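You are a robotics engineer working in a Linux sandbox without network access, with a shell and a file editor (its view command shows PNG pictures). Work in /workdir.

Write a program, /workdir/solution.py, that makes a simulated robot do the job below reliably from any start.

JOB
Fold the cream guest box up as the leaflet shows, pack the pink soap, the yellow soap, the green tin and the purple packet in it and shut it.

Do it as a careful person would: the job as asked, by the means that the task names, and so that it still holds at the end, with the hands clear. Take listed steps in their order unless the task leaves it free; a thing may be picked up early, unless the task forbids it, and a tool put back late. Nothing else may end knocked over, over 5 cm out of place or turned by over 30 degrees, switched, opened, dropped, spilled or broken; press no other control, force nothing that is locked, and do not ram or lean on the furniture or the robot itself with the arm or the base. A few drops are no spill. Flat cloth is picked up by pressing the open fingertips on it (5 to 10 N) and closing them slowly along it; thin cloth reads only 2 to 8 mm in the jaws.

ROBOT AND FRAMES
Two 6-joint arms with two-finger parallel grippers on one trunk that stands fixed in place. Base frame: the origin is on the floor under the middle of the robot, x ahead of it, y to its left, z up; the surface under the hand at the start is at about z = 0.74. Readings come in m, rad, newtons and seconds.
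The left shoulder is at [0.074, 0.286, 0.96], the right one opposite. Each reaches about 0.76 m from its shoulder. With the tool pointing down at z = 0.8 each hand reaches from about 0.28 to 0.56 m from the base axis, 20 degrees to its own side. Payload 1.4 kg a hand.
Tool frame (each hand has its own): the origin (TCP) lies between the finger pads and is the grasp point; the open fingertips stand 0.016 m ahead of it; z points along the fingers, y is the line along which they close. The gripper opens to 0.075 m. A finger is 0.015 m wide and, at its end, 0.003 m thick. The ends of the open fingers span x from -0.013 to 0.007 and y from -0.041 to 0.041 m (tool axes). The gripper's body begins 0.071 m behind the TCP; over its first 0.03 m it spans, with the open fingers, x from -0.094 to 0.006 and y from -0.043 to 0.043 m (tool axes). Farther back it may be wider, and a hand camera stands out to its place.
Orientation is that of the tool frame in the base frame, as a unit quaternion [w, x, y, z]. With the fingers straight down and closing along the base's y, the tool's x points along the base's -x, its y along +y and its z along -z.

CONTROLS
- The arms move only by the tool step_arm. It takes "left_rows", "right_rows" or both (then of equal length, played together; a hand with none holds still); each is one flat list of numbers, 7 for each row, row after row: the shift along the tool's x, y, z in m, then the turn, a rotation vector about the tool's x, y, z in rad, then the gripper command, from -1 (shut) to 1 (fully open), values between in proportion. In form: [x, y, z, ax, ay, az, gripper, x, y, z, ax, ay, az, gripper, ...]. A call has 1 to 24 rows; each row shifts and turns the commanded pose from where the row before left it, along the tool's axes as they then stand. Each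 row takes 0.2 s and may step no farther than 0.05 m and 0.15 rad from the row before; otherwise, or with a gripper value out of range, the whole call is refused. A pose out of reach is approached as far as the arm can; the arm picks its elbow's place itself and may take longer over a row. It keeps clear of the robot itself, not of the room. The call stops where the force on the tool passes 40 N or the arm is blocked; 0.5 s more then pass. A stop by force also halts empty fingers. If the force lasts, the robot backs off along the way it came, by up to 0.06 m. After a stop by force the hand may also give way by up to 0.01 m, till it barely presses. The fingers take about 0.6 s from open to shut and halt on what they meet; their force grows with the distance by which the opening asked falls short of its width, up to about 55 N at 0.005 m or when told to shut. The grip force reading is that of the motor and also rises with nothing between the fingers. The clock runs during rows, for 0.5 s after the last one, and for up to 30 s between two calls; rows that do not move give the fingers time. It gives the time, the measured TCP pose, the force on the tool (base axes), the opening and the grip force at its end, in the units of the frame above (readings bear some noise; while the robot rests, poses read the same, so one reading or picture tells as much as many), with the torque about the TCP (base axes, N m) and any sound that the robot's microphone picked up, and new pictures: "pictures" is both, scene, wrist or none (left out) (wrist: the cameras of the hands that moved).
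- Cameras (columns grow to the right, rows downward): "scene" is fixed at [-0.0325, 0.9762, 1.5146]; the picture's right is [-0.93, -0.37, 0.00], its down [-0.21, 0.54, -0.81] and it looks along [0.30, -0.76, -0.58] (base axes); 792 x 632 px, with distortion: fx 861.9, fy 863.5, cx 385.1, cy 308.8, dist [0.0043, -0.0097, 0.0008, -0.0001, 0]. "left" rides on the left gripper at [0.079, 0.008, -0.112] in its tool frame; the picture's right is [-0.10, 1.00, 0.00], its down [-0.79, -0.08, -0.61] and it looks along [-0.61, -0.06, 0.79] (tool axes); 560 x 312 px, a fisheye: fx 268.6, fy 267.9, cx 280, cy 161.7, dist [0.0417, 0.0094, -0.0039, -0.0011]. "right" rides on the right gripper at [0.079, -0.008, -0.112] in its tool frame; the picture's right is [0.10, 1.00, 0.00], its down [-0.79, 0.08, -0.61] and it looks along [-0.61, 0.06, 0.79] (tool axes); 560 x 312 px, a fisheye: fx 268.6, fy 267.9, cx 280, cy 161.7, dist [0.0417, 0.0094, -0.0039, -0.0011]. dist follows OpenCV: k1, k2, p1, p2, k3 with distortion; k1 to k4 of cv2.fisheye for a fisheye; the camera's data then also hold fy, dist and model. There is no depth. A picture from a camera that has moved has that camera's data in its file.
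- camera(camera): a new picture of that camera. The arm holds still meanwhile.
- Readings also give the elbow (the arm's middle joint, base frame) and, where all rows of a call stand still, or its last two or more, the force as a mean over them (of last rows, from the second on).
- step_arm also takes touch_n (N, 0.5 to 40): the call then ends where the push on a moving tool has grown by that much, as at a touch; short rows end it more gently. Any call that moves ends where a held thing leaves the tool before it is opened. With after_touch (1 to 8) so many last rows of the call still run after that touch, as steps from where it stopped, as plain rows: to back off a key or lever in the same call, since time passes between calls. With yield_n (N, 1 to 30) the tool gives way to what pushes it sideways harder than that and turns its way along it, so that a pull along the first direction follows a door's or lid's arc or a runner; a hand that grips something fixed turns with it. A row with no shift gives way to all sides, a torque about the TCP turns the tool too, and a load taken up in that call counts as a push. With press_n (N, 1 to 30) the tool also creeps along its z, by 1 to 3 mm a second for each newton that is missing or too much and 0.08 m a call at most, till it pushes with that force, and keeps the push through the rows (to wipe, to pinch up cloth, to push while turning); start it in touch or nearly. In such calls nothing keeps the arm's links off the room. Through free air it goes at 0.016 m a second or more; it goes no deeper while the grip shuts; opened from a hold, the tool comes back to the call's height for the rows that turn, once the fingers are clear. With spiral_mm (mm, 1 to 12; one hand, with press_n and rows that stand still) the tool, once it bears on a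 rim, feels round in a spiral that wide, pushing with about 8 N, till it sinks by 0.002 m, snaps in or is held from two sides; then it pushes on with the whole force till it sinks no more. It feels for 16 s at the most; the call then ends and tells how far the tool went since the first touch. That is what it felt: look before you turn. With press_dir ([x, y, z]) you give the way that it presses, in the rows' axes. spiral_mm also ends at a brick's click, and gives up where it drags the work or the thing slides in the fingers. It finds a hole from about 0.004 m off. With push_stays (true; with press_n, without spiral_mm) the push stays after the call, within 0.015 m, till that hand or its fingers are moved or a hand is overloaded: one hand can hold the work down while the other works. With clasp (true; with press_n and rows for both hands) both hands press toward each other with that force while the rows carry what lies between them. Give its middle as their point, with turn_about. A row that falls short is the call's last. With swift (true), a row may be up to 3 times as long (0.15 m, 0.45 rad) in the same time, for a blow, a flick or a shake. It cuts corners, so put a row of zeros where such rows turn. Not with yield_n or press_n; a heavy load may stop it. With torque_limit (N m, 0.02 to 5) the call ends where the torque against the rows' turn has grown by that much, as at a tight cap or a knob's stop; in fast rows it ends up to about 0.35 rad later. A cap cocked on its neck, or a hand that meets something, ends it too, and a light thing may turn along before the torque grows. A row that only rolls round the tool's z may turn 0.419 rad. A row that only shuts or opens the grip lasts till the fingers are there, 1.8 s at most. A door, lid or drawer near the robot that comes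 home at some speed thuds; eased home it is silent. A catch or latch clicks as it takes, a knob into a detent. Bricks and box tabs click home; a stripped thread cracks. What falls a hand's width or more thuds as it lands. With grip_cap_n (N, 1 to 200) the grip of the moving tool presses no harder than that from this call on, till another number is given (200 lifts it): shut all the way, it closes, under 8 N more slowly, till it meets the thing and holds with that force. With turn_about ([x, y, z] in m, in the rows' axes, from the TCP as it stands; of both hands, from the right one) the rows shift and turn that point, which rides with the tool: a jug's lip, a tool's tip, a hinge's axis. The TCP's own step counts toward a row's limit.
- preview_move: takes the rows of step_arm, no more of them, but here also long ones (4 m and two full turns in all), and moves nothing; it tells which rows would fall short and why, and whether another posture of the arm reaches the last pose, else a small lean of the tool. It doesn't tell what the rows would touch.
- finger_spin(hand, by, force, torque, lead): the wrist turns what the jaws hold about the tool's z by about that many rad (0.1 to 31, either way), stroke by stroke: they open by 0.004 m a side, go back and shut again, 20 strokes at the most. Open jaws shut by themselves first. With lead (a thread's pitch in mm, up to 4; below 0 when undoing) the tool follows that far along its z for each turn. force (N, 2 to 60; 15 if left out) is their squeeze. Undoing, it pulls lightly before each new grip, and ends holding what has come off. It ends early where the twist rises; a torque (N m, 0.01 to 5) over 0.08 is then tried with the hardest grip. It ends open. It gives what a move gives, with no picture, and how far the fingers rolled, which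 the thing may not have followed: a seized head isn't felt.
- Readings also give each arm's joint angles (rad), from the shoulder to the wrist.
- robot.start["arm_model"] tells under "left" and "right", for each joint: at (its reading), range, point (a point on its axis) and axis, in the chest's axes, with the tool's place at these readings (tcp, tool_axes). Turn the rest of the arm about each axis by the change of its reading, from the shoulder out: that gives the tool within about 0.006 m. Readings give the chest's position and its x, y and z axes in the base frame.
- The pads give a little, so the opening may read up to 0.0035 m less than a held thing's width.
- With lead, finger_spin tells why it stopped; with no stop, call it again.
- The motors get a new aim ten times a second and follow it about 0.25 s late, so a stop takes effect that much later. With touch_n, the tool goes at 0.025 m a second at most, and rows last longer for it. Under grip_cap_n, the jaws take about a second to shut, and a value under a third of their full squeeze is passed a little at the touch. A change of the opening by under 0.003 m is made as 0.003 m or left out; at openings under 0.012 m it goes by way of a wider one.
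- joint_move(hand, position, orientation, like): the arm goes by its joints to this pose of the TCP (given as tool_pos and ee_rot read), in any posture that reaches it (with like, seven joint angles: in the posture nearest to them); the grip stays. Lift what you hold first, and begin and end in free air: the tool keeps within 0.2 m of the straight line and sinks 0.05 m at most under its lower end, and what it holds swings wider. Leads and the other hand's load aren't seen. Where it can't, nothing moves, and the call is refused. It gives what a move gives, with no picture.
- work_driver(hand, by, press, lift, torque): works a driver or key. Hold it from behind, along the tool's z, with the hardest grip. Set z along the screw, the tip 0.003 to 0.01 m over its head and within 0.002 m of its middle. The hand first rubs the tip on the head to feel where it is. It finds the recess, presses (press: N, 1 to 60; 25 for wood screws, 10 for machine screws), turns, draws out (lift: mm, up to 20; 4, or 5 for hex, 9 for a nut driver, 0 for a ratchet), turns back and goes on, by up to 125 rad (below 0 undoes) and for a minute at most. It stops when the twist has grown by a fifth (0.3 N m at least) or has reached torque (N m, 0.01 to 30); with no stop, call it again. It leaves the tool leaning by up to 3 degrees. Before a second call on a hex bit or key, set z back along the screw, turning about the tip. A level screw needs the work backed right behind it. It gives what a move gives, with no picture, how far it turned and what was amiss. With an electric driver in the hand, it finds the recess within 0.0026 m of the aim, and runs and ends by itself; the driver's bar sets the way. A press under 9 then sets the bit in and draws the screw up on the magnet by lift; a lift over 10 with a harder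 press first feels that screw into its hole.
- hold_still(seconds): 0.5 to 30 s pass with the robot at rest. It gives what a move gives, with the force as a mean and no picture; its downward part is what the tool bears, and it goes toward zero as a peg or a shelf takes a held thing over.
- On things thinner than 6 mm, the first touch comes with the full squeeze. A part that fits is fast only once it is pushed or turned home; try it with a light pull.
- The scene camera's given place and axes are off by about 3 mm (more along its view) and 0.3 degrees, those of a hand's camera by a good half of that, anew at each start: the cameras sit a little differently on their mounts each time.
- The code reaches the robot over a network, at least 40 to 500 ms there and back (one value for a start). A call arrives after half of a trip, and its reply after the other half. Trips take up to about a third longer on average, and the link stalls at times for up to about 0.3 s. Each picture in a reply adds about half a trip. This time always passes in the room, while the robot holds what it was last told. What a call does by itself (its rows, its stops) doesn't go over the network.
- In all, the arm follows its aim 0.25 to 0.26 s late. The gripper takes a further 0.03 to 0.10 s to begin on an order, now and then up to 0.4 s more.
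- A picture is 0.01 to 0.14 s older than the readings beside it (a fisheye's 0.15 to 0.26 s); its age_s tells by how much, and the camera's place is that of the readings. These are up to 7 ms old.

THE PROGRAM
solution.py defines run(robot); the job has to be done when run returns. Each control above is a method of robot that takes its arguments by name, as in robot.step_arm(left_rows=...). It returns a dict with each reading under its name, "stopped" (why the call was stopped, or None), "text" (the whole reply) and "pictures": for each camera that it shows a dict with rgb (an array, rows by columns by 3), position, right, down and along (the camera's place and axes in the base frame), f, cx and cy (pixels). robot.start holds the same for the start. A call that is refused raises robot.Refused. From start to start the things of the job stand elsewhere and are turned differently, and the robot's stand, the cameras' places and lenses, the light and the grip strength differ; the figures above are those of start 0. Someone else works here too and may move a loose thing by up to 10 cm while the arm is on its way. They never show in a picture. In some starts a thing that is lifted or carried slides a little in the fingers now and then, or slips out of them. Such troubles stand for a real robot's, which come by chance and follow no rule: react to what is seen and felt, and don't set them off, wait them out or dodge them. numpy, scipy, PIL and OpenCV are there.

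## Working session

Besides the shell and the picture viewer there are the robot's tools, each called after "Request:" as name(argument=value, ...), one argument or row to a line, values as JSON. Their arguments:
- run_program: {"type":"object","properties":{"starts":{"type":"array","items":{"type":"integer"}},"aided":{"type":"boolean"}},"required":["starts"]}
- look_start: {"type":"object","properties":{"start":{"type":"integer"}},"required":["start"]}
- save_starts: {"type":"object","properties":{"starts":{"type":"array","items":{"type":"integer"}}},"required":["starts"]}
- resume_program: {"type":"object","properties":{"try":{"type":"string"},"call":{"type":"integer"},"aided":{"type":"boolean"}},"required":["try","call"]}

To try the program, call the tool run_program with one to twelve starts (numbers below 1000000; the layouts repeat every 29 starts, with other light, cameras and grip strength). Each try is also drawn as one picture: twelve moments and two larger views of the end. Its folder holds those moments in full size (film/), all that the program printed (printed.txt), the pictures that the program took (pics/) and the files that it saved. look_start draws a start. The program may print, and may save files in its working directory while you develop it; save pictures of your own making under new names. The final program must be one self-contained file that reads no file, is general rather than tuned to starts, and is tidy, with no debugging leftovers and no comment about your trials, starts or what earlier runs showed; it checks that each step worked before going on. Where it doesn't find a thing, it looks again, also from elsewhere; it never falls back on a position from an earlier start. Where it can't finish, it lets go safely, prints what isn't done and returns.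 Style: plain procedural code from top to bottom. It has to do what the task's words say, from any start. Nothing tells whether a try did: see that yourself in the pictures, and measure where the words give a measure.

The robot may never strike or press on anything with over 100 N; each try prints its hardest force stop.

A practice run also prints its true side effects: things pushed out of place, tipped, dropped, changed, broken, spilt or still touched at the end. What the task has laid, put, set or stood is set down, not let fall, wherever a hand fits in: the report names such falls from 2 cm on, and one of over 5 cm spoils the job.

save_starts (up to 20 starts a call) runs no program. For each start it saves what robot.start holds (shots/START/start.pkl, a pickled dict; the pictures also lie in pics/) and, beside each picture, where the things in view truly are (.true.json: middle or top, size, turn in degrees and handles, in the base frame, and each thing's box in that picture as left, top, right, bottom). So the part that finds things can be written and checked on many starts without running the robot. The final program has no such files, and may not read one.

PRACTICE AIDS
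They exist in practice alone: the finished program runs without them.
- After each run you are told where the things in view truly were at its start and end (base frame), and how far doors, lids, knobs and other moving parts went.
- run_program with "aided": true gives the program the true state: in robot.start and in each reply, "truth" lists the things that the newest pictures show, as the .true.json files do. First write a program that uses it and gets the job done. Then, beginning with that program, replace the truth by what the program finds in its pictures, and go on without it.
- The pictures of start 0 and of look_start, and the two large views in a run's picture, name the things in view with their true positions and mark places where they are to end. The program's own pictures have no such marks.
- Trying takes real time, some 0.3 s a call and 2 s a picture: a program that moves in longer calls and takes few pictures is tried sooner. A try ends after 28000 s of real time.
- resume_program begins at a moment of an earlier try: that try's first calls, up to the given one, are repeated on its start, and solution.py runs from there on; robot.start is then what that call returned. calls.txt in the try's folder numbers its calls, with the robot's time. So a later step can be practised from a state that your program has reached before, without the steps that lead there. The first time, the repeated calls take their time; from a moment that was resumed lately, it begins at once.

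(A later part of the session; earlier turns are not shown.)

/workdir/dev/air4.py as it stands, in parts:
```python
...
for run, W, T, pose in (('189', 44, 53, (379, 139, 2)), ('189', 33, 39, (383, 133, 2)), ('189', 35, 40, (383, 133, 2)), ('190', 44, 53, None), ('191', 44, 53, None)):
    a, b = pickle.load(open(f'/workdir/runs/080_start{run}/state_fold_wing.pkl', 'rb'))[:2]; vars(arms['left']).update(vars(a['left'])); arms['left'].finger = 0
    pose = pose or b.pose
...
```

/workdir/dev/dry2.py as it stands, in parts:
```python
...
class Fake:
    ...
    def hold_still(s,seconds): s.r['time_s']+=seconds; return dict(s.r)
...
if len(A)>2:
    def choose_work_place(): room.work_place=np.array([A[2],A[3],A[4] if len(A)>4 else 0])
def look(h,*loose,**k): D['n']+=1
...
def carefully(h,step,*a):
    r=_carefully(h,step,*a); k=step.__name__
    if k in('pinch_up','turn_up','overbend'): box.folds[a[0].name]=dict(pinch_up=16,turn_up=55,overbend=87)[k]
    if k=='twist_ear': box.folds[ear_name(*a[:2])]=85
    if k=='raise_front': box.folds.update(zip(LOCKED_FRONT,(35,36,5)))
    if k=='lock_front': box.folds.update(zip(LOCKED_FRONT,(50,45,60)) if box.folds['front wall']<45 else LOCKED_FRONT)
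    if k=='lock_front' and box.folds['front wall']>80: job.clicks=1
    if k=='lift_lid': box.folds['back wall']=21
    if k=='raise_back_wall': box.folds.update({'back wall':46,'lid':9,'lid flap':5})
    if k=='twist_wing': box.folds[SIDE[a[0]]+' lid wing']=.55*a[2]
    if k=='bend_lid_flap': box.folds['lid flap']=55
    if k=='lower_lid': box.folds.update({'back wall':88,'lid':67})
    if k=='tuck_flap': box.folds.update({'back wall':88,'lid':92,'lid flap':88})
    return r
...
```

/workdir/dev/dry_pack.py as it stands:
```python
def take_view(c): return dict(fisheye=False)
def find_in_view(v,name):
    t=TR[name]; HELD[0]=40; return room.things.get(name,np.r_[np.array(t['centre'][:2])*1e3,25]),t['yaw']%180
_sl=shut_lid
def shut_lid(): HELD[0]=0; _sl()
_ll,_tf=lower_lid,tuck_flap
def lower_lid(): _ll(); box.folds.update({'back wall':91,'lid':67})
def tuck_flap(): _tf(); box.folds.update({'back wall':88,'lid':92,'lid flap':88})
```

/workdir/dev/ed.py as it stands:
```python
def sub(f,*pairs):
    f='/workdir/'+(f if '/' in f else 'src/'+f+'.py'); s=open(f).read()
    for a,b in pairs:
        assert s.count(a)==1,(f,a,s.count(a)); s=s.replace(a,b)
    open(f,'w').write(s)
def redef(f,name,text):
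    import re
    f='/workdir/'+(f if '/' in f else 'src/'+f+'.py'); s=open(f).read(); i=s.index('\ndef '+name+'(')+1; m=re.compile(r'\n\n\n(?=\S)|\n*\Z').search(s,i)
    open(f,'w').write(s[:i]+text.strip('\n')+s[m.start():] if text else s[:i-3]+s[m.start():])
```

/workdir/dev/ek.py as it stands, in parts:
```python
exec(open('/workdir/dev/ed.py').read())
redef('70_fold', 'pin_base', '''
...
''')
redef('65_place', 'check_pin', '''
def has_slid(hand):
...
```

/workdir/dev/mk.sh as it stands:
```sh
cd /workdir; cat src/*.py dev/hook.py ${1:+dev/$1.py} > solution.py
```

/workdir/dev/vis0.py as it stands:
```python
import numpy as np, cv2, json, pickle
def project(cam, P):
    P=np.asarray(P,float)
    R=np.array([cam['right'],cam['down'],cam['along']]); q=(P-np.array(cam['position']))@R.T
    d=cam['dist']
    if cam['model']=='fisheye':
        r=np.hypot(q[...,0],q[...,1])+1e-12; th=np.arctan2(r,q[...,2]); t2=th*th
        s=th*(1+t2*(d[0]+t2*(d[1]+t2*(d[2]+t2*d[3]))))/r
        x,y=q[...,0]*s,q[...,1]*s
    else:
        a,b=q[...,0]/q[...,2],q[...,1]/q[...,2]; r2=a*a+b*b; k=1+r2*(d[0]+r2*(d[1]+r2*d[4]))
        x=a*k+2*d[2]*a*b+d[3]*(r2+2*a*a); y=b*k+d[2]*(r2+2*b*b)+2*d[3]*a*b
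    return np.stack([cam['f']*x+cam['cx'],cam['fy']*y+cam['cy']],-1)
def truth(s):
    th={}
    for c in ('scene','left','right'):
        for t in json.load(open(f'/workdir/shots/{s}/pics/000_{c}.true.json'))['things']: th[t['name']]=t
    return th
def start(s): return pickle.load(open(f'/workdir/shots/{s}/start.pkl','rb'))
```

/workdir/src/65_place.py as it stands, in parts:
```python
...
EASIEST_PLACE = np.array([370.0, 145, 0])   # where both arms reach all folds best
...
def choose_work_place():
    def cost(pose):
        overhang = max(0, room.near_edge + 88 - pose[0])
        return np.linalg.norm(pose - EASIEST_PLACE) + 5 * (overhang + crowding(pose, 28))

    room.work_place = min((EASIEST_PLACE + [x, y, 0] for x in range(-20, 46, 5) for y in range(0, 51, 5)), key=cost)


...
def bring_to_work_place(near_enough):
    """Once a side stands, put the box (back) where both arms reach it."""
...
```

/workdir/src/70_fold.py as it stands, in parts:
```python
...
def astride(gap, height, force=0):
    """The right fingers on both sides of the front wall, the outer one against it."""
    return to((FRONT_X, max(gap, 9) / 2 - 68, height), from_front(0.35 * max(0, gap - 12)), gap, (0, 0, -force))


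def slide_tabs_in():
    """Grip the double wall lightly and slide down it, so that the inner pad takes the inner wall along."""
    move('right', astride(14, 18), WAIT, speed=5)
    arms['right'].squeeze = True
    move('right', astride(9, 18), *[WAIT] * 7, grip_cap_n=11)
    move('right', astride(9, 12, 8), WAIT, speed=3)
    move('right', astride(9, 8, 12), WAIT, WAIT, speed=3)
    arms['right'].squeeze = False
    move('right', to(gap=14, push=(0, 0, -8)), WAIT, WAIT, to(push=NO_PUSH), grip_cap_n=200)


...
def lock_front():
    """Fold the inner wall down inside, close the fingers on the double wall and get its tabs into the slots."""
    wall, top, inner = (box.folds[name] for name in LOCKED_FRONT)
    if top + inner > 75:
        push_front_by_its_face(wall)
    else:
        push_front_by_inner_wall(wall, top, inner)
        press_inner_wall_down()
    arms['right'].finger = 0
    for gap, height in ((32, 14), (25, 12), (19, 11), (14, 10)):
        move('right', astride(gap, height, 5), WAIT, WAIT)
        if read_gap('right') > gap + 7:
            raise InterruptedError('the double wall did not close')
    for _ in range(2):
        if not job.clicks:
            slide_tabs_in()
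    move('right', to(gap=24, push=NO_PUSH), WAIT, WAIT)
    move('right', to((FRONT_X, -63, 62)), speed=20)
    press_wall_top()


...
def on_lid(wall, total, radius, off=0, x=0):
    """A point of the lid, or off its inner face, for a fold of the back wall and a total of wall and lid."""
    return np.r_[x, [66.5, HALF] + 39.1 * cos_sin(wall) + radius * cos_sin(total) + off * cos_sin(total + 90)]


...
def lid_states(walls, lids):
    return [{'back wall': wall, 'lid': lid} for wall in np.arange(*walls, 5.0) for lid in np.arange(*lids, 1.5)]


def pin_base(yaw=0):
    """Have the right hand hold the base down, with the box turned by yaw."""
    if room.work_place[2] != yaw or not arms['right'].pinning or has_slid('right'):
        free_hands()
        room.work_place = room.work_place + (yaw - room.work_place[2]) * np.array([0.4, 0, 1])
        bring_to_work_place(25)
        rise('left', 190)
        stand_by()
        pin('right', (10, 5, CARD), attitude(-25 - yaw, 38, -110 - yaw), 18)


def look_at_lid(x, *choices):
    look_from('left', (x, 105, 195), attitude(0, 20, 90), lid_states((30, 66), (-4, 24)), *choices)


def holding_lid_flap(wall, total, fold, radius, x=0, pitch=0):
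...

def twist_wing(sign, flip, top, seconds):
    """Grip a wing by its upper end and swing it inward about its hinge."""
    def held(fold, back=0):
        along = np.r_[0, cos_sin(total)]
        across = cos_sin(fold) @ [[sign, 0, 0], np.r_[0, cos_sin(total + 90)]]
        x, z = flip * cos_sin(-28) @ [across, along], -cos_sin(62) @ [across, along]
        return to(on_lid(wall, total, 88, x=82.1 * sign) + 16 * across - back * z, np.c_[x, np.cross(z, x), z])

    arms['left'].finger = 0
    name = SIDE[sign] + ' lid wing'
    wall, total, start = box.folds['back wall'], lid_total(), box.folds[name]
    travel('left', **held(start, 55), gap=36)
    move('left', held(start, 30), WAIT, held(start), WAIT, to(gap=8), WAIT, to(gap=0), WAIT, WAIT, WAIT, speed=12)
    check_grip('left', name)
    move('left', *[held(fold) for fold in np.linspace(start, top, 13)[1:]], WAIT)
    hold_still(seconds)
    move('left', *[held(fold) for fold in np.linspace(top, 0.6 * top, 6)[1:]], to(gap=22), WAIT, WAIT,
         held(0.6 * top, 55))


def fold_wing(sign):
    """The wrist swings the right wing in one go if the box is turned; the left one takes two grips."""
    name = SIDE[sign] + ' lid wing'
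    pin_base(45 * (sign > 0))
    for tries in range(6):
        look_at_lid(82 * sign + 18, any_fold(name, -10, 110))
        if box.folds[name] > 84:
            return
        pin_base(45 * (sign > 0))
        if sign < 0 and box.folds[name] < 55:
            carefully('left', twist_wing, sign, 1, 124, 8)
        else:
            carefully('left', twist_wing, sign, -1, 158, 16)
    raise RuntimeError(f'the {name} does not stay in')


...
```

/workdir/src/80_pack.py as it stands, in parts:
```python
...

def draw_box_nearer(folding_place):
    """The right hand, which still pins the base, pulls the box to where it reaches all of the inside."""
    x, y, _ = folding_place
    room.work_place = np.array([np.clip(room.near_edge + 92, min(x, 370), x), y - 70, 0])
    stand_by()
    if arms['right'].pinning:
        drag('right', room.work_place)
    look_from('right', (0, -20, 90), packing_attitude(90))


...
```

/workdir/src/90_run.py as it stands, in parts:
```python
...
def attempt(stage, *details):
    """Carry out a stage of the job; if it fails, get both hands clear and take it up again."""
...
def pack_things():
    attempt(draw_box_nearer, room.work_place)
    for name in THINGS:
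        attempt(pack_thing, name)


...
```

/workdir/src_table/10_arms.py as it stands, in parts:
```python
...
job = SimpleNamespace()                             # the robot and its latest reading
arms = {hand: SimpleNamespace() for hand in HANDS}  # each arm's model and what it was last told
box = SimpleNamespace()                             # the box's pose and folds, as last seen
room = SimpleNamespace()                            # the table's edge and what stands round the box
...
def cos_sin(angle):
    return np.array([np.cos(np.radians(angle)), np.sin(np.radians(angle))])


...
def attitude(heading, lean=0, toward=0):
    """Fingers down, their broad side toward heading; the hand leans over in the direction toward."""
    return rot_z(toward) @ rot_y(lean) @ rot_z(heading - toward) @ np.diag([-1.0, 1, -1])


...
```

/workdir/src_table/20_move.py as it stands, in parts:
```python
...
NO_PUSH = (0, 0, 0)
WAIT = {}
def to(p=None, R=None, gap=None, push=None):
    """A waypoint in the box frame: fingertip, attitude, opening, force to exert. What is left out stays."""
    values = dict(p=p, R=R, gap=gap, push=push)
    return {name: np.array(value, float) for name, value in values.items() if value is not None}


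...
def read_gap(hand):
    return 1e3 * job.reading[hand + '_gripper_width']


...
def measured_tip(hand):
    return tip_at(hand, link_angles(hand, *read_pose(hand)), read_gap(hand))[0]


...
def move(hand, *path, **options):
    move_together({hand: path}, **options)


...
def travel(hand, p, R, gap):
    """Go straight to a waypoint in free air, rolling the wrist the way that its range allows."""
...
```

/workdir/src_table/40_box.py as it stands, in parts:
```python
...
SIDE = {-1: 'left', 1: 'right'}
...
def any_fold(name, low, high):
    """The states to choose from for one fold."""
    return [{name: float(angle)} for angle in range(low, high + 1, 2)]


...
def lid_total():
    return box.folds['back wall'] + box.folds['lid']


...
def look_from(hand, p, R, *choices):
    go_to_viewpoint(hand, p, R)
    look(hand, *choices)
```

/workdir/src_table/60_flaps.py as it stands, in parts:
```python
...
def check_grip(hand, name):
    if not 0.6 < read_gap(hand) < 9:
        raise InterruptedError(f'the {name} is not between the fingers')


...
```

```bash
cd /workdir && cat > dev/el.py <<'EOF'
exec(open('/workdir/dev/ed.py').read())
redef('70_fold', 'slide_tabs_in', '''
def slide_tabs_in(force):
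    """Grip the double wall lightly and slide down it, so that the inner pad takes the inner wall along."""
    move('right', astride(14, 18), WAIT, speed=5)
    move('right', astride(14, 33 - measured_tip('right')[2]), WAIT, speed=5)
    arms['right'].squeeze = True
    move('right', astride(9, 18), *[WAIT] * 7, grip_cap_n=11)
    if read_gap('right') > 12:      # the tabs stick on the base
        move('right', *[WAIT] * 8, grip_cap_n=36)
    elif not job.clicks:
        move('right', astride(9, 12, 8), WAIT, astride(9, 8, force), WAIT, WAIT, WAIT, WAIT, speed=3)
        move('right', to(push=(0, 0, -10)))
    arms['right'].squeeze = False
    move('right', to(gap=14, push=(0, 0, -8)), WAIT, WAIT, to(push=NO_PUSH), grip_cap_n=200)
''')
sub('70_fold', ("""    for _ in range(2):
        if not job.clicks:
            slide_tabs_in()
""", """    for force in (12, 15, 19, 24, 27):
        if not job.clicks:
            slide_tabs_in(force)
"""), ("""        room.work_place = room.work_place + (yaw - room.work_place[2]) * np.array([0.4, 0, 1])
        bring_to_work_place(25)
""", """        room.work_place = room.folding_place + [0.4 * abs(yaw), 0, yaw]
        bring_to_work_place(16)
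"""))
sub('65_place', ("""    room.work_place = min((EASIEST_PLACE + [x, y, 0] for x in range(-20, 46, 5) for y in range(0, 51, 5)), key=cost)
""", """    places = [EASIEST_PLACE + [x, y, 0] for x in range(-20, 46, 5) for y in range(0, 51, 5)]
    room.work_place = room.folding_place = min(places, key=cost)
"""))
sub('80_pack', ("def draw_box_nearer(folding_place):", "def draw_box_nearer():"), ("x, y, _ = folding_place", "x, y, _ = room.folding_place"))
sub('90_run', ("attempt(draw_box_nearer, room.work_place)", "attempt(draw_box_nearer)"))
redef('70_fold', 'look_at_lid', '''
def look_at_lid(x, *choices):
    look_from('left', (x, 105, 195), attitude(0, 20, 90), lid_states((20, 66), (-4, 24)), *choices)
''')
redef('70_fold', 'twist_wing', '''
def twist_wing(sign, flip, top, seconds):
    """Grip a wing by its upper end and swing it inward about its hinge, with the lid held half way up."""
    def held(fold, back=0, wall=50, total=57):
        along = np.r_[0, cos_sin(total)]
        across = cos_sin(fold) @ [[sign, 0, 0], np.r_[0, cos_sin(total + 90)]]
        x, z = flip * cos_sin(-28) @ [across, along], -cos_sin(62) @ [across, along]
        return to(on_lid(wall, total, 88, x=82.1 * sign) + 16 * across - back * z, np.c_[x, np.cross(z, x), z])

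    arms['left'].finger = 0
    name = SIDE[sign] + ' lid wing'
    start, seen = box.folds[name], (box.folds['back wall'], lid_total())
    travel('left', **held(start, 55, *seen), gap=36)
    move('left', held(start, 30, *seen), WAIT, held(start, 0, *seen), WAIT, to(gap=8), WAIT, to(gap=0), *[WAIT] * 3,
         speed=12)
    check_grip('left', name)
    move('left', *[held(fold) for fold in np.linspace(start, top, 13)], WAIT, speed=12)
    check_grip('left', name)
    hold_still(seconds)
    move('left', *[held(fold) for fold in np.linspace(top, 0.6 * top, 6)[1:]], held(0.6 * top, 0, *seen), to(gap=22),
         WAIT, WAIT, held(0.6 * top, 55, *seen))
''')
redef('70_fold', 'fold_wing', '''
def fold_wing(sign):
    """The box is turned so that the wrist can make the swing; even so, the left wing takes two grips."""
    name, view = SIDE[sign] + ' lid wing', 82 * sign + 18
    for tries in range(6):
        fold = round(box.folds[name])
        yaw, flip, top, seconds = (55, -1, 160, 18) if sign > 0 else (18, -1, 158, 16) if fold > 52 else (-13, 1, 124, 8)
        pin_base(yaw)
        look_at_lid(view, any_fold(name, fold - 16, fold + 16))
        swung = carefully('left', twist_wing, sign, flip, top, seconds)
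        look_at_lid(view, any_fold(name, -10, 110))
        if swung and top > 150 and box.folds[name] > 83 - tries:
            return
    raise RuntimeError(f'the {name} does not stay in')
''')
EOF
python3 dev/el.py; sed -i 's/def choose_work_place(): room.work_place=/def choose_work_place(): room.work_place=room.folding_place=/' dev/dry2.py; sh dev/mk.sh; export OMP_NUM_THREADS=1 OPENBLAS_NUM_THREADS=1; python3 dev/dry2.py 1003; python3 dev/dry2.py 1003 200 620 415 195;  python3 dev/dry2.py 1003 200 620 350 145; grep -h PLAN runs/07[68]*/log.txt | awk '{print $NF}' | sort | uniq -c
```

```text
cal 4 4
39 PLAN 329,206,-15 -> 329,206,-15 right side -90 work 370,145,0
1261 PRINT the box is folded, packed and shut
cal 10 10 looks 49 RS:20.25/36 RS:8.75/10 LS:11.25/36 LS:9.375/10
   travel<grip_upright<slide_by_side lid 14
   rise<unpin<free_hands lid 16
   together<tuck_flap<tuck_flap apart 15
cal 4 4
39 PLAN 329,206,-15 -> 420,190,-15 left side -90 work 415,195,0
57 PLAN 420,190,-15 -> 420,190,-15 left side -90 work 415,195,0
607 PRINT lock_front was stopped: out of reach
617 PRINT lock_front was stopped: out of reach
878 PRINT fold_wing is begun again: out of reach
884 PRINT fold_wing is begun again: out of reach
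888 PRINT not done: folding the box, packing it, shutting it (out of reach)
cal 8 9 looks 38 LS:31.5/36 RS:4.5/36 RS:3.75/10
   rise<fold_back_wall<attempt lid 18
   travel<grip_upright<slide_by_side lid 14
cal 4 4
39 PLAN 329,206,-15 -> 329,206,-15 right side -90 work 350,145,0
1260 PRINT the box is folded, packed and shut
cal 10 10 looks 49 RS:20.25/36 LS:0/36 LS:0/10
   slide_tabs_in<lock_front<fold_front shelf 10
   travel<grip_upright<slide_by_side lid 14
   rise<unpin<free_hands lid 17
   together<tuck_flap<tuck_flap apart 15
      1 350,160,0
     22 370,145,0
      2 370,175,0
      2 370,180,0
      6 375,145,0
      1 380,145,0
      2 380,150,0
      4 380,195,0
      2 385,145,0
```

```bash
cd /workdir && python3 - <<'EOF'
exec(open('/workdir/dev/ed.py').read())
sub('70_fold', ("        room.work_place = room.folding_place + [0.4 * abs(yaw), 0, yaw]\n", "        x, y, _ = room.folding_place\n        room.work_place = np.array([np.clip(390, x, x + 0.4 * abs(yaw)), y, yaw])\n"))
EOF
sh dev/mk.sh; export OMP_NUM_THREADS=1 OPENBLAS_NUM_THREADS=1; python3 dev/dry2.py 1003 200 620 400 195;  python3 dev/dry2.py 1003 200 620 385 195; python3 dev/dry2.py 1003 200 620 415 195
```

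```text
cal 4 4
39 PLAN 329,206,-15 -> 420,190,-15 left side -90 work 400,195,0
57 PLAN 420,190,-15 -> 420,190,-15 left side -90 work 400,195,0
950 PRINT fold_wing is begun again: out of reach
956 PRINT fold_wing is begun again: out of reach
961 PRINT not done: folding the box, packing it, shutting it (out of reach)
cal 8 9 looks 38 LS:31.5/36 RS:6.75/36 RS:6.25/10
   rise<fold_back_wall<attempt lid 19
   travel<grip_upright<slide_by_side lid 15
cal 4 4
39 PLAN 329,206,-15 -> 329,206,-15 right side -90 work 385,195,0
1265 PRINT the box is folded, packed and shut
cal 10 10 looks 49 RS:20.25/36 RS:8.75/10 LS:20.25/36
   travel<grip_upright<slide_by_side lid 15
   rise<unpin<free_hands lid 16
   together<tuck_flap<tuck_flap apart 13
cal 4 4
39 PLAN 329,206,-15 -> 420,190,-15 left side -90 work 415,195,0
57 PLAN 420,190,-15 -> 420,190,-15 left side -90 work 415,195,0
607 PRINT lock_front was stopped: out of reach
617 PRINT lock_front was stopped: out of reach
878 PRINT fold_wing is begun again: out of reach
884 PRINT fold_wing is begun again: out of reach
888 PRINT not done: folding the box, packing it, shutting it (out of reach)
cal 8 9 looks 38 LS:31.5/36 RS:4.5/36 RS:3.75/10
   rise<fold_back_wall<attempt lid 18
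   travel<grip_upright<slide_by_side lid 14
```

```bash
cd /workdir && python3 - <<'EOF'
exec(open('/workdir/dev/ed.py').read())
sub('70_fold', ("x + 0.4 * abs(yaw)), y, yaw])", "x + 0.4 * abs(yaw)), max(y - 40, EASIEST_PLACE[1]), yaw])"))
EOF
sh dev/mk.sh; export OMP_NUM_THREADS=1 OPENBLAS_NUM_THREADS=1; python3 dev/dry2.py 1003 200 620 405 195
```

```text
cal 4 4
39 PLAN 329,206,-15 -> 420,190,-15 left side -90 work 405,195,0
57 PLAN 420,190,-15 -> 420,190,-15 left side -90 work 405,195,0
1294 PRINT the box is folded, packed and shut
cal 8 9 looks 51 LS:31.5/36 RS:6.75/36 RS:5.625/10
   travel<grip_upright<slide_by_side lid 15
   rise<unpin<free_hands lid 16
   together<tuck_flap<tuck_flap apart 13
```

Request:
run_program(
  starts=[187,189,190,178,180,184,170,217,221,227,229,208],
  aided=true,
)

```text
start 187: the program ran to its end; ended at 1407 s after 779 calls; force stops 3, the hardest at 40 N; side effects: none; picture: runs/081_start187/film.png
truly, at the start (base frame, m): cream guest box middle [0.391, 0.182, 0.741], turned -30.0 degrees; pink soap middle [0.397, -0.226, 0.756], turned 19.0 degrees; cream guest box inside top [0.391, 0.184, 0.743], turned -30.0 degrees; yellow soap middle [0.476, -0.199, 0.756], turned 19.0 degrees; green tin middle [0.372, -0.154, 0.755], turned 19.0 degrees; purple packet middle [0.451, -0.127, 0.756], turned 19.0 degrees; cherry wood tray middle [0.424, -0.177, 0.746], turned 19.0 degrees; cream guest box left front ear middle [0.255, 0.16, 0.741], turned to -0.0 degrees (shut 90.0, open 0.0); cream guest box inner wall middle [0.324, 0.069, 0.741], turned to 0.0 degrees (shut 90.0, open 0.0); cream guest box wall top middle [0.335, 0.088, 0.741], turned to -0.0 degrees (shut 90.0, open 0.0); cream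 guest box front wall middle [0.347, 0.108, 0.741], turned to -0.0 degrees (shut 90.0, open 0.0); cream guest box left side middle [0.299, 0.236, 0.741], turned to 0.0 degrees (shut 90.0, open 0.0); cream guest box right front ear middle [0.438, 0.053, 0.741], turned to -0.0 degrees (shut 90.0, open 0.0); cream guest box left back ear middle [0.342, 0.31, 0.741], turned to 0.0 degrees (shut 90.0, open 0.0); cream guest box right side middle [0.482, 0.129, 0.741], turned to 0.0 degrees (shut 90.0, open 0.0); cream guest box back wall middle [0.434, 0.257, 0.741], turned to -0.0 degrees (shut 90.0, open 0.0)
truly, at the end (base frame, m): cream guest box middle [0.379, 0.077, 0.741], turned -9.0 degrees; cream guest box inside top [0.379, 0.078, 0.743], turned -9.0 degrees; cherry wood tray middle [0.424, -0.177, 0.746], turned 19.0 degrees; cream guest box wall top middle [0.369, 0.014, 0.78], turned to 94.9 degrees (shut 90.0, open 0.0); cream guest box left back ear middle [0.325, 0.149, 0.761], turned to 89.3 degrees (shut 90.0, open 0.0); cream guest box front wall middle [0.369, 0.011, 0.761], turned to 89.3 degrees (shut 90.0, open 0.0); cream guest box left front ear middle [0.307, 0.024, 0.761], turned to 89.5 degrees (shut 90.0, open 0.0); cream guest box inner wall middle [0.37, 0.018, 0.761], turned to 84.0 degrees (shut 90.0, open 0.0); cream guest box back wall middle [0.389, 0.144, 0.761], turned to 87.0 degrees (shut 90.0, open 0.0); cream guest box left lid wing middle [0.299, 0.094, 0.763], turned to 91.8 degrees (shut 90.0, open 0.0); cream guest box left side middle [0.293, 0.09, 0.761], turned to 89.9 degrees (shut 90.0, open 0.0); cream guest box lid middle [0.38, 0.084, 0.777], turned to 96.1 degrees (shut 90.0, open 0.0); cream guest box right side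 middle [0.464, 0.064, 0.761], turned to 89.7 degrees (shut 90.0, open 0.0); damp guest towel middle [0.402, -0.672, 0.775], its own corners [[0.493, -0.641, 0.763], [0.394, -0.586, 0.763], [0.244, -0.764, 0.763], [0.499, -0.778, 0.764]], 49% lying open
truly, parts that move: cream guest box left front ear turns from 90 (shut) to 0 (open) degrees: -0 at the start, -13.2 to 147 on the way, 89.5 at the end; cream guest box inner wall turns from 90 (shut) to 0 (open) degrees: 0 at the start, 0 to 110.9 on the way, 84 at the end; cream guest box wall top turns from 90 (shut) to 0 (open) degrees: -0 at the start, -0.1 to 97 on the way, 94.9 at the end; cream guest box front wall turns from 90 (shut) to 0 (open) degrees: -0 at the start, -1.6 to 90.4 on the way, 89.3 at the end; cream guest box left side turns from 90 (shut) to 0 (open) degrees: 0 at the start, 0 to 142.5 on the way, 89.9 at the end; cream guest box right front ear turns from 90 (shut) to 0 (open) degrees: -0 at the start, -20.4 to 146.6 on the way, 89.5 at the end; cream guest box left back ear turns from 90 (shut) to 0 (open) degrees: 0 at the start, -13.6 to 146.6 on the way, 89.3 at the end; cream guest box right side turns from 90 (shut) to 0 (open) degrees: 0 at the start, 0 to 145.2 on the way, 89.7 at the end

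start 189: the program ran to its end; ended at 1539 s after 766 calls; force stops 1, the hardest at 40 N; side effects: none; picture: runs/081_start189/film.png
truly, at the start (base frame, m): cream guest box middle [0.442, 0.07, 0.741], turned 33.0 degrees; pink soap middle [0.506, -0.255, 0.756], turned 87.0 degrees; cream guest box inside top [0.441, 0.071, 0.743], turned 33.0 degrees; yellow soap middle [0.51, -0.171, 0.756], turned 87.0 degrees; green tin middle [0.43, -0.251, 0.755], turned 87.0 degrees; purple packet middle [0.434, -0.167, 0.756], turned 87.0 degrees; cherry wood tray middle [0.47, -0.211, 0.746], turned 87.0 degrees; cream guest box left back ear middle [0.307, 0.085, 0.741], turned to 0.0 degrees (shut 90.0, open 0.0); cream guest box left side middle [0.352, 0.012, 0.741], turned to 0.0 degrees (shut 90.0, open 0.0); cream guest box left lid wing middle [0.269, 0.161, 0.741], turned to 0.0 degrees (shut 90.0, open 0.0); cream guest box left front ear middle [0.399, -0.061, 0.741], turned to -0.0 degrees (shut 90.0, open 0.0); cream guest box back wall middle [0.395, 0.142, 0.741], turned to -0.0 degrees (shut 90.0, open 0.0); cream guest box lid middle [0.352, 0.211, 0.741], turned to 0.0 degrees (shut 90.0, open 0.0); cream guest box front wall middle [0.488, -0.003, 0.741], turned to -0.0 degrees (shut 90.0, open 0.0); cream guest box wall top middle [0.5, -0.023, 0.741], turned to -0.0 degrees (shut 90.0, open 0.0); cream guest box inner wall middle [0.513, -0.041, 0.741], turned to 0.0 degrees (shut 90.0, open 0.0)
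truly, at the end (base frame, m): cream guest box middle [0.376, 0.094, 0.741], turned -9.0 degrees; cream guest box inside top [0.376, 0.096, 0.743], turned -9.0 degrees; cherry wood tray middle [0.47, -0.211, 0.746], turned 87.0 degrees; cream guest box left back ear middle [0.322, 0.167, 0.761], turned to 89.3 degrees (shut 90.0, open 0.0); cream guest box wall top middle [0.366, 0.031, 0.78], turned to 94.9 degrees (shut 90.0, open 0.0); cream guest box back wall middle [0.386, 0.161, 0.761], turned to 87.0 degrees (shut 90.0, open 0.0); cream guest box front wall middle [0.365, 0.028, 0.761], turned to 89.3 degrees (shut 90.0, open 0.0); cream guest box left front ear middle [0.304, 0.041, 0.761], turned to 89.5 degrees (shut 90.0, open 0.0); cream guest box inner wall middle [0.366, 0.035, 0.761], turned to 84.0 degrees (shut 90.0, open 0.0); cream guest box left lid wing middle [0.296, 0.112, 0.763], turned to 91.5 degrees (shut 90.0, open 0.0); cream guest box left side middle [0.29, 0.108, 0.761], turned to 89.9 degrees (shut 90.0, open 0.0); cream guest box lid middle [0.377, 0.101, 0.777], turned to 96.1 degrees (shut 90.0, open 0.0); cream guest box right side middle [0.461, 0.081, 0.761], turned to 89.7 degrees (shut 90.0, open 0.0)
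truly, parts that move: cream guest box left back ear turns from 90 (shut) to 0 (open) degrees: 0 at the start, -10.5 to 146.3 on the way, 89.3 at the end; cream guest box left side turns from 90 (shut) to 0 (open) degrees: 0 at the start, 0 to 141 on the way, 89.9 at the end; cream guest box left lid wing turns from 90 (shut) to 0 (open) degrees: 0 at the start, 0 to 154.9 on the way, 91.5 at the end; cream guest box left front ear turns from 90 (shut) to 0 (open) degrees: -0 at the start, -10.2 to 146.6 on the way, 89.5 at the end; cream guest box back wall turns from 90 (shut) to 0 (open) degrees: -0 at the start, -0.2 to 90.7 on the way, 87 at the end; cream guest box lid turns from 90 (shut) to 0 (open) degrees: 0 at the start, 0 to 96.1 on the way, 96.1 at the end; cream guest box front wall turns from 90 (shut) to 0 (open) degrees: -0 at the start, -1.5 to 90.6 on the way, 89.3 at the end; cream guest box wall top turns from 90 (shut) to 0 (open) degrees: -0 at the start, -0.2 to 98.3 on the way, 94.9 at the end

start 190: the program ran to its end; ended at 1262 s after 715 calls; force stops 0; side effects: none; picture: runs/081_start190/film.png
truly, at the start (base frame, m): cream guest box middle [0.517, 0.135, 0.741], turned -22.0 degrees; pink soap middle [0.378, -0.156, 0.756], turned -46.0 degrees; cream guest box inside top [0.518, 0.137, 0.743], turned -22.0 degrees; yellow soap middle [0.437, -0.216, 0.756], turned -46.0 degrees; green tin middle [0.432, -0.102, 0.755], turned -46.0 degrees; purple packet middle [0.491, -0.162, 0.756], turned -46.0 degrees; muddy handkerchief middle [0.147, -0.582, 0.761], its own corners [[0.267, -0.502, 0.761], [0.074, -0.462, 0.761], [0.033, -0.657, 0.761], [0.226, -0.697, 0.761]], 100% lying open; damp guest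 towel middle [0.502, -0.622, 0.775], its own corners [[0.593, -0.591, 0.763], [0.494, -0.536, 0.763], [0.344, -0.714, 0.763], [0.599, -0.728, 0.764]], 49% lying open; cream guest box left front ear middle [0.386, 0.094, 0.741], turned to -0.0 degrees (shut 90.0, open 0.0); cream guest box left side middle [0.419, 0.175, 0.741], turned to 0.0 degrees (shut 90.0, open 0.0); cream guest box inner wall middle [0.468, 0.013, 0.741], turned to 0.0 degrees (shut 90.0, open 0.0); cream guest box wall top middle [0.477, 0.034, 0.741], turned to -0.0 degrees (shut 90.0, open 0.0); cream guest box front wall middle [0.485, 0.055, 0.741], turned to -0.0 degrees (shut 90.0, open 0.0); cream guest box left back ear middle [0.451, 0.254, 0.741], turned to 0.0 degrees (shut 90.0, open 0.0); cherry wood tray middle [0.435, -0.159, 0.746], turned -46.0 degrees; cream guest box back wall middle [0.55, 0.215, 0.741], turned to -0.0 degrees (shut 90.0, open 0.0)
truly, at the end (base frame, m): cream guest box middle [0.388, 0.092, 0.741], turned -5.0 degrees; cream guest box inside top [0.389, 0.094, 0.743], turned -5.0 degrees; cherry wood tray middle [0.435, -0.159, 0.746], turned -46.0 degrees; cream guest box left back ear middle [0.33, 0.161, 0.761], turned to 89.3 degrees (shut 90.0, open 0.0); cream guest box wall top middle [0.383, 0.029, 0.78], turned to 95.0 degrees (shut 90.0, open 0.0); cream guest box left front ear middle [0.321, 0.034, 0.761], turned to 89.5 degrees (shut 90.0, open 0.0); cream guest box front wall middle [0.383, 0.026, 0.761], turned to 89.3 degrees (shut 90.0, open 0.0); cream guest box back wall middle [0.394, 0.16, 0.761], turned to 87.0 degrees (shut 90.0, open 0.0); cream guest box inner wall middle [0.383, 0.033, 0.761], turned to 84.0 degrees (shut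 90.0, open 0.0); cream guest box left lid wing middle [0.308, 0.105, 0.763], turned to 91.5 degrees (shut 90.0, open 0.0); cream guest box left side middle [0.302, 0.1, 0.761], turned to 89.9 degrees (shut 90.0, open 0.0); cream guest box lid middle [0.389, 0.099, 0.777], turned to 96.1 degrees (shut 90.0, open 0.0); muddy handkerchief middle [0.147, -0.582, 0.761], its own corners [[0.267, -0.502, 0.761], [0.074, -0.462, 0.761], [0.033, -0.657, 0.761], [0.226, -0.697, 0.761]], 100% lying open; cream guest box right side middle [0.475, 0.085, 0.761], turned to 89.7 degrees (shut 90.0, open 0.0); damp guest towel middle [0.502, -0.622, 0.775], its own corners [[0.593, -0.591, 0.763], [0.494, -0.536, 0.763], [0.344, -0.714, 0.763], [0.599, -0.728, 0.764]], 49% lying open
truly, parts that move: cream guest box left front ear turns from 90 (shut) to 0 (open) degrees: -0 at the start, -8.8 to 146.7 on the way, 89.5 at the end; cream guest box left side turns from 90 (shut) to 0 (open) degrees: 0 at the start, 0 to 140.4 on the way, 89.9 at the end; cream guest box inner wall turns from 90 (shut) to 0 (open) degrees: 0 at the start, -2.8 to 110.3 on the way, 84 at the end; cream guest box wall top turns from 90 (shut) to 0 (open) degrees: -0 at the start, -0.1 to 98.6 on the way, 95 at the end; cream guest box front wall turns from 90 (shut) to 0 (open) degrees: -0 at the start, -1.8 to 90.7 on the way, 89.3 at the end; cream guest box left back ear turns from 90 (shut) to 0 (open) degrees: 0 at the start, -9.2 to 146.6 on the way, 89.3 at the end; cream guest box back wall turns from 90 (shut) to 0 (open) degrees: -0 at the start, -0.2 to 90.7 on the way, 87 at the end; cream guest box left lid wing turns from 90 (shut) to 0 (open) degrees: 0 at the start, 0 to 154.4 on the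 way, 91.5 at the end

start 178: the program ran to its end; ended at 1692 s after 842 calls; force stops 3, the hardest at 40 N; side effects: none; picture: runs/081_start178/film.png
truly, at the start (base frame, m): cream guest box middle [0.478, 0.199, 0.741], turned -18.0 degrees; pink soap middle [0.398, -0.18, 0.756], turned 12.0 degrees; cream guest box inside top [0.479, 0.201, 0.743], turned -18.0 degrees; yellow soap middle [0.48, -0.163, 0.756], turned 12.0 degrees; green tin middle [0.383, -0.105, 0.755], turned 12.0 degrees; purple packet middle [0.465, -0.088, 0.756], turned 12.0 degrees; cream guest box left front ear middle [0.351, 0.148, 0.741], turned to -0.0 degrees (shut 90.0, open 0.0); cream guest box left side middle [0.377, 0.232, 0.741], turned to 0.0 degrees (shut 90.0, open 0.0); damp guest towel middle [0.502, -0.622, 0.775], its own corners [[0.593, -0.591, 0.763], [0.494, -0.536, 0.763], [0.344, -0.714, 0.763], [0.599, -0.728, 0.764]], 49% lying open; cream guest box front wall middle [0.452, 0.117, 0.741], turned to -0.0 degrees (shut 90.0, open 0.0); cream guest box left back ear middle [0.404, 0.313, 0.741], turned to 0.0 degrees (shut 90.0, open 0.0); cream guest box wall top middle [0.445, 0.095, 0.741], turned to -0.0 degrees (shut 90.0, open 0.0); muddy handkerchief middle [0.147, -0.582, 0.761], its own corners [[0.267, -0.502, 0.761], [0.074, -0.462, 0.761], [0.033, -0.657, 0.761], [0.226, -0.697, 0.761]], 100% lying open; cream guest box inner wall middle [0.438, 0.074, 0.741], turned to 0.0 degrees (shut 90.0, open 0.0); cream guest box back wall middle [0.505, 0.281, 0.741], turned to -0.0 degrees (shut 90.0, open 0.0); cream guest box left lid wing middle [0.439, 0.39, 0.741], turned to 0.0 degrees (shut 90.0, open 0.0)
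truly, at the end (base frame, m): cream guest box middle [0.39, 0.078, 0.741], turned -11.0 degrees; cream guest box inside top [0.391, 0.079, 0.743], turned -11.0 degrees; cherry wood tray middle [0.432, -0.134, 0.746], turned 12.0 degrees; cream guest box left back ear middle [0.34, 0.152, 0.761], turned to 89.3 degrees (shut 90.0, open 0.0); cream guest box wall top middle [0.378, 0.015, 0.78], turned to 94.9 degrees (shut 90.0, open 0.0); cream guest box front wall middle [0.377, 0.012, 0.761], turned to 89.3 degrees (shut 90.0, open 0.0); cream guest box left front ear middle [0.317, 0.027, 0.761], turned to 89.5 degrees (shut 90.0, open 0.0); cream guest box inner wall middle [0.379, 0.019, 0.761], turned to 84.0 degrees (shut 90.0, open 0.0); cream guest box back wall middle [0.403, 0.144, 0.761], turned to 87.0 degrees (shut 90.0, open 0.0); cream guest box left lid wing middle [0.311, 0.099, 0.763], turned to 91.8 degrees (shut 90.0, open 0.0); cream guest box left side middle [0.305, 0.094, 0.761], turned to 90.0 degrees (shut 90.0, open 0.0); cream guest box lid middle [0.392, 0.085, 0.777], turned to 96.1 degrees (shut 90.0, open 0.0); muddy handkerchief middle [0.147, -0.582, 0.761], its own corners [[0.267, -0.502, 0.761], [0.074, -0.462, 0.761], [0.033, -0.657, 0.761], [0.226, -0.697, 0.761]], 100% lying open; cream guest box right side middle [0.475, 0.061, 0.761], turned to 89.7 degrees (shut 90.0, open 0.0); cream guest box right lid wing middle [0.472, 0.067, 0.763], turned to 90.8 degrees (shut 90.0, open 0.0); damp guest towel middle [0.502, -0.622, 0.775], its own corners [[0.593, -0.591, 0.763], [0.494, -0.536, 0.763], [0.344, -0.714, 0.763], [0.599, -0.728, 0.764]], 49% lying open
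truly, parts that move: cream guest box left front ear turns from 90 (shut) to 0 (open) degrees: -0 at the start, -13.9 to 147.3 on the way, 89.5 at the end; cream guest box left side turns from 90 (shut) to 0 (open) degrees: 0 at the start, 0 to 142.7 on the way, 90 at the end; cream guest box front wall turns from 90 (shut) to 0 (open) degrees: -0 at the start, -2.3 to 90.6 on the way, 89.3 at the end; cream guest box left back ear turns from 90 (shut) to 0 (open) degrees: 0 at the start, -14.2 to 146.3 on the way, 89.3 at the end; cream guest box wall top turns from 90 (shut) to 0 (open) degrees: -0 at the start, -0.4 to 98.3 on the way, 94.9 at the end; cream guest box inner wall turns from 90 (shut) to 0 (open) degrees: 0 at the start, -4.7 to 111 on the way, 84 at the end; cream guest box back wall turns from 90 (shut) to 0 (open) degrees: -0 at the start, -0.2 to 90.7 on the way, 87 at the end; cream guest box left lid wing turns from 90 (shut) to 0 (open) degrees: 0 at the start, 0 to 155.3 on the way, 91.8 at the end

start 180: the program ran to its end; ended at 1516 s after 751 calls; force stops 1, the hardest at 41 N; side effects: none; picture: runs/081_start180/film.png
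truly, at the start (base frame, m): cream guest box middle [0.41, 0.105, 0.741], turned 7.0 degrees; pink soap middle [0.299, -0.165, 0.756], turned -81.0 degrees; cream guest box inside top [0.409, 0.107, 0.743], turned 7.0 degrees; yellow soap middle [0.313, -0.248, 0.756], turned -81.0 degrees; green tin middle [0.374, -0.153, 0.755], turned -81.0 degrees; purple packet middle [0.388, -0.236, 0.756], turned -81.0 degrees; cream guest box left side middle [0.304, 0.093, 0.741], turned to 0.0 degrees (shut 90.0, open 0.0); cream guest box left front ear middle [0.315, 0.006, 0.741], turned to -0.0 degrees (shut 90.0, open 0.0); cherry wood tray middle [0.343, -0.2, 0.746], turned -81.0 degrees; cream guest box left back ear middle [0.294, 0.178, 0.741], turned to 0.0 degrees (shut 90.0, open 0.0); cream guest box front wall middle [0.42, 0.02, 0.741], turned to -0.0 degrees (shut 90.0, open 0.0); cream guest box wall top middle [0.422, -0.003, 0.741], turned to -0.0 degrees (shut 90.0, open 0.0); cream guest box inner wall middle [0.425, -0.025, 0.741], turned to 0.0 degrees (shut 90.0, open 0.0); cream guest box back wall middle [0.399, 0.191, 0.741], turned to -0.0 degrees (shut 90.0, open 0.0); cream guest box left lid wing middle [0.294, 0.262, 0.741], turned to 0.0 degrees (shut 90.0, open 0.0); cream guest box lid middle [0.39, 0.271, 0.741], turned to 0.0 degrees (shut 90.0, open 0.0)
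truly, at the end (base frame, m): cream guest box middle [0.374, 0.086, 0.741], turned -11.0 degrees; cream guest box inside top [0.374, 0.088, 0.743], turned -11.0 degrees; cherry wood tray middle [0.343, -0.2, 0.746], turned -81.0 degrees; cream guest box wall top middle [0.362, 0.024, 0.78], turned to 94.9 degrees (shut 90.0, open 0.0); cream guest box left back ear middle [0.323, 0.16, 0.761], turned to 89.3 degrees (shut 90.0, open 0.0); cream guest box front wall middle [0.361, 0.02, 0.761], turned to 89.3 degrees (shut 90.0, open 0.0); cream guest box inner wall middle [0.362, 0.027, 0.761], turned to 84.0 degrees (shut 90.0, open 0.0); cream guest box left front ear middle [0.301, 0.035, 0.761], turned to 89.5 degrees (shut 90.0, open 0.0); cream guest box back wall middle [0.386, 0.152, 0.761], turned to 87.0 degrees (shut 90.0, open 0.0); cream guest box left lid wing middle [0.295, 0.107, 0.763], turned to 92.0 degrees (shut 90.0, open 0.0); cream guest box left side middle [0.289, 0.102, 0.761], turned to 90.3 degrees (shut 90.0, open 0.0); cream guest box lid middle [0.375, 0.093, 0.777], turned to 96.1 degrees (shut 90.0, open 0.0); cream guest box right side middle [0.459, 0.07, 0.761], turned to 89.7 degrees (shut 90.0, open 0.0)
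truly, parts that move: cream guest box left side turns from 90 (shut) to 0 (open) degrees: 0 at the start, 0 to 141.7 on the way, 90.3 at the end; cream guest box left front ear turns from 90 (shut) to 0 (open) degrees: -0 at the start, -11.6 to 146.7 on the way, 89.5 at the end; cream guest box left back ear turns from 90 (shut) to 0 (open) degrees: 0 at the start, -12 to 146.6 on the way, 89.3 at the end; cream guest box front wall turns from 90 (shut) to 0 (open) degrees: -0 at the start, -1.5 to 90.4 on the way, 89.3 at the end; cream guest box wall top turns from 90 (shut) to 0 (open) degrees: -0 at the start, -0.1 to 96.3 on the way, 94.9 at the end; cream guest box inner wall turns from 90 (shut) to 0 (open) degrees: 0 at the start, -4.7 to 110.4 on the way, 84 at the end; cream guest box back wall turns from 90 (shut) to 0 (open) degrees: -0 at the start, -0.2 to 90.7 on the way, 87 at the end; cream guest box left lid wing turns from 90 (shut) to 0 (open) degrees: 0 at the start, 0 to 155.5 on the way, 92 at the end

start 184: the program ran to its end; ended at 1275 s after 737 calls; force stops 0; side effects: none; picture: runs/081_start184/film.png
truly, at the start (base frame, m): cream guest box middle [0.47, 0.163, 0.741], turned -173.0 degrees; pink soap middle [0.329, -0.213, 0.756], turned -16.0 degrees; cream guest box inside top [0.47, 0.161, 0.743], turned -173.0 degrees; yellow soap middle [0.409, -0.237, 0.756], turned -16.0 degrees; green tin middle [0.35, -0.14, 0.755], turned -16.0 degrees; purple packet middle [0.43, -0.164, 0.756], turned -16.0 degrees; cherry wood tray middle [0.38, -0.189, 0.746], turned -16.0 degrees; cream guest box right side middle [0.364, 0.15, 0.741], turned to 0.0 degrees (shut 90.0, open 0.0); cream guest box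 right back ear middle [0.375, 0.065, 0.741], turned to 0.0 degrees (shut 90.0, open 0.0); cream guest box right front ear middle [0.354, 0.237, 0.741], turned to -0.0 degrees (shut 90.0, open 0.0); cream guest box right lid wing middle [0.395, -0.018, 0.741], turned to 0.0 degrees (shut 90.0, open 0.0); cream guest box lid flap middle [0.499, -0.079, 0.741], turned to 0.0 degrees (shut 90.0, open 0.0); cream guest box back wall middle [0.48, 0.077, 0.741], turned to -0.0 degrees (shut 90.0, open 0.0); cream guest box front wall middle [0.459, 0.248, 0.741], turned to -0.0 degrees (shut 90.0, open 0.0); cream guest box lid middle [0.49, -0.003, 0.741], turned to 0.0 degrees (shut 90.0, open 0.0); cream guest box wall top middle [0.456, 0.271, 0.741], turned to -0.0 degrees (shut 90.0, open 0.0)
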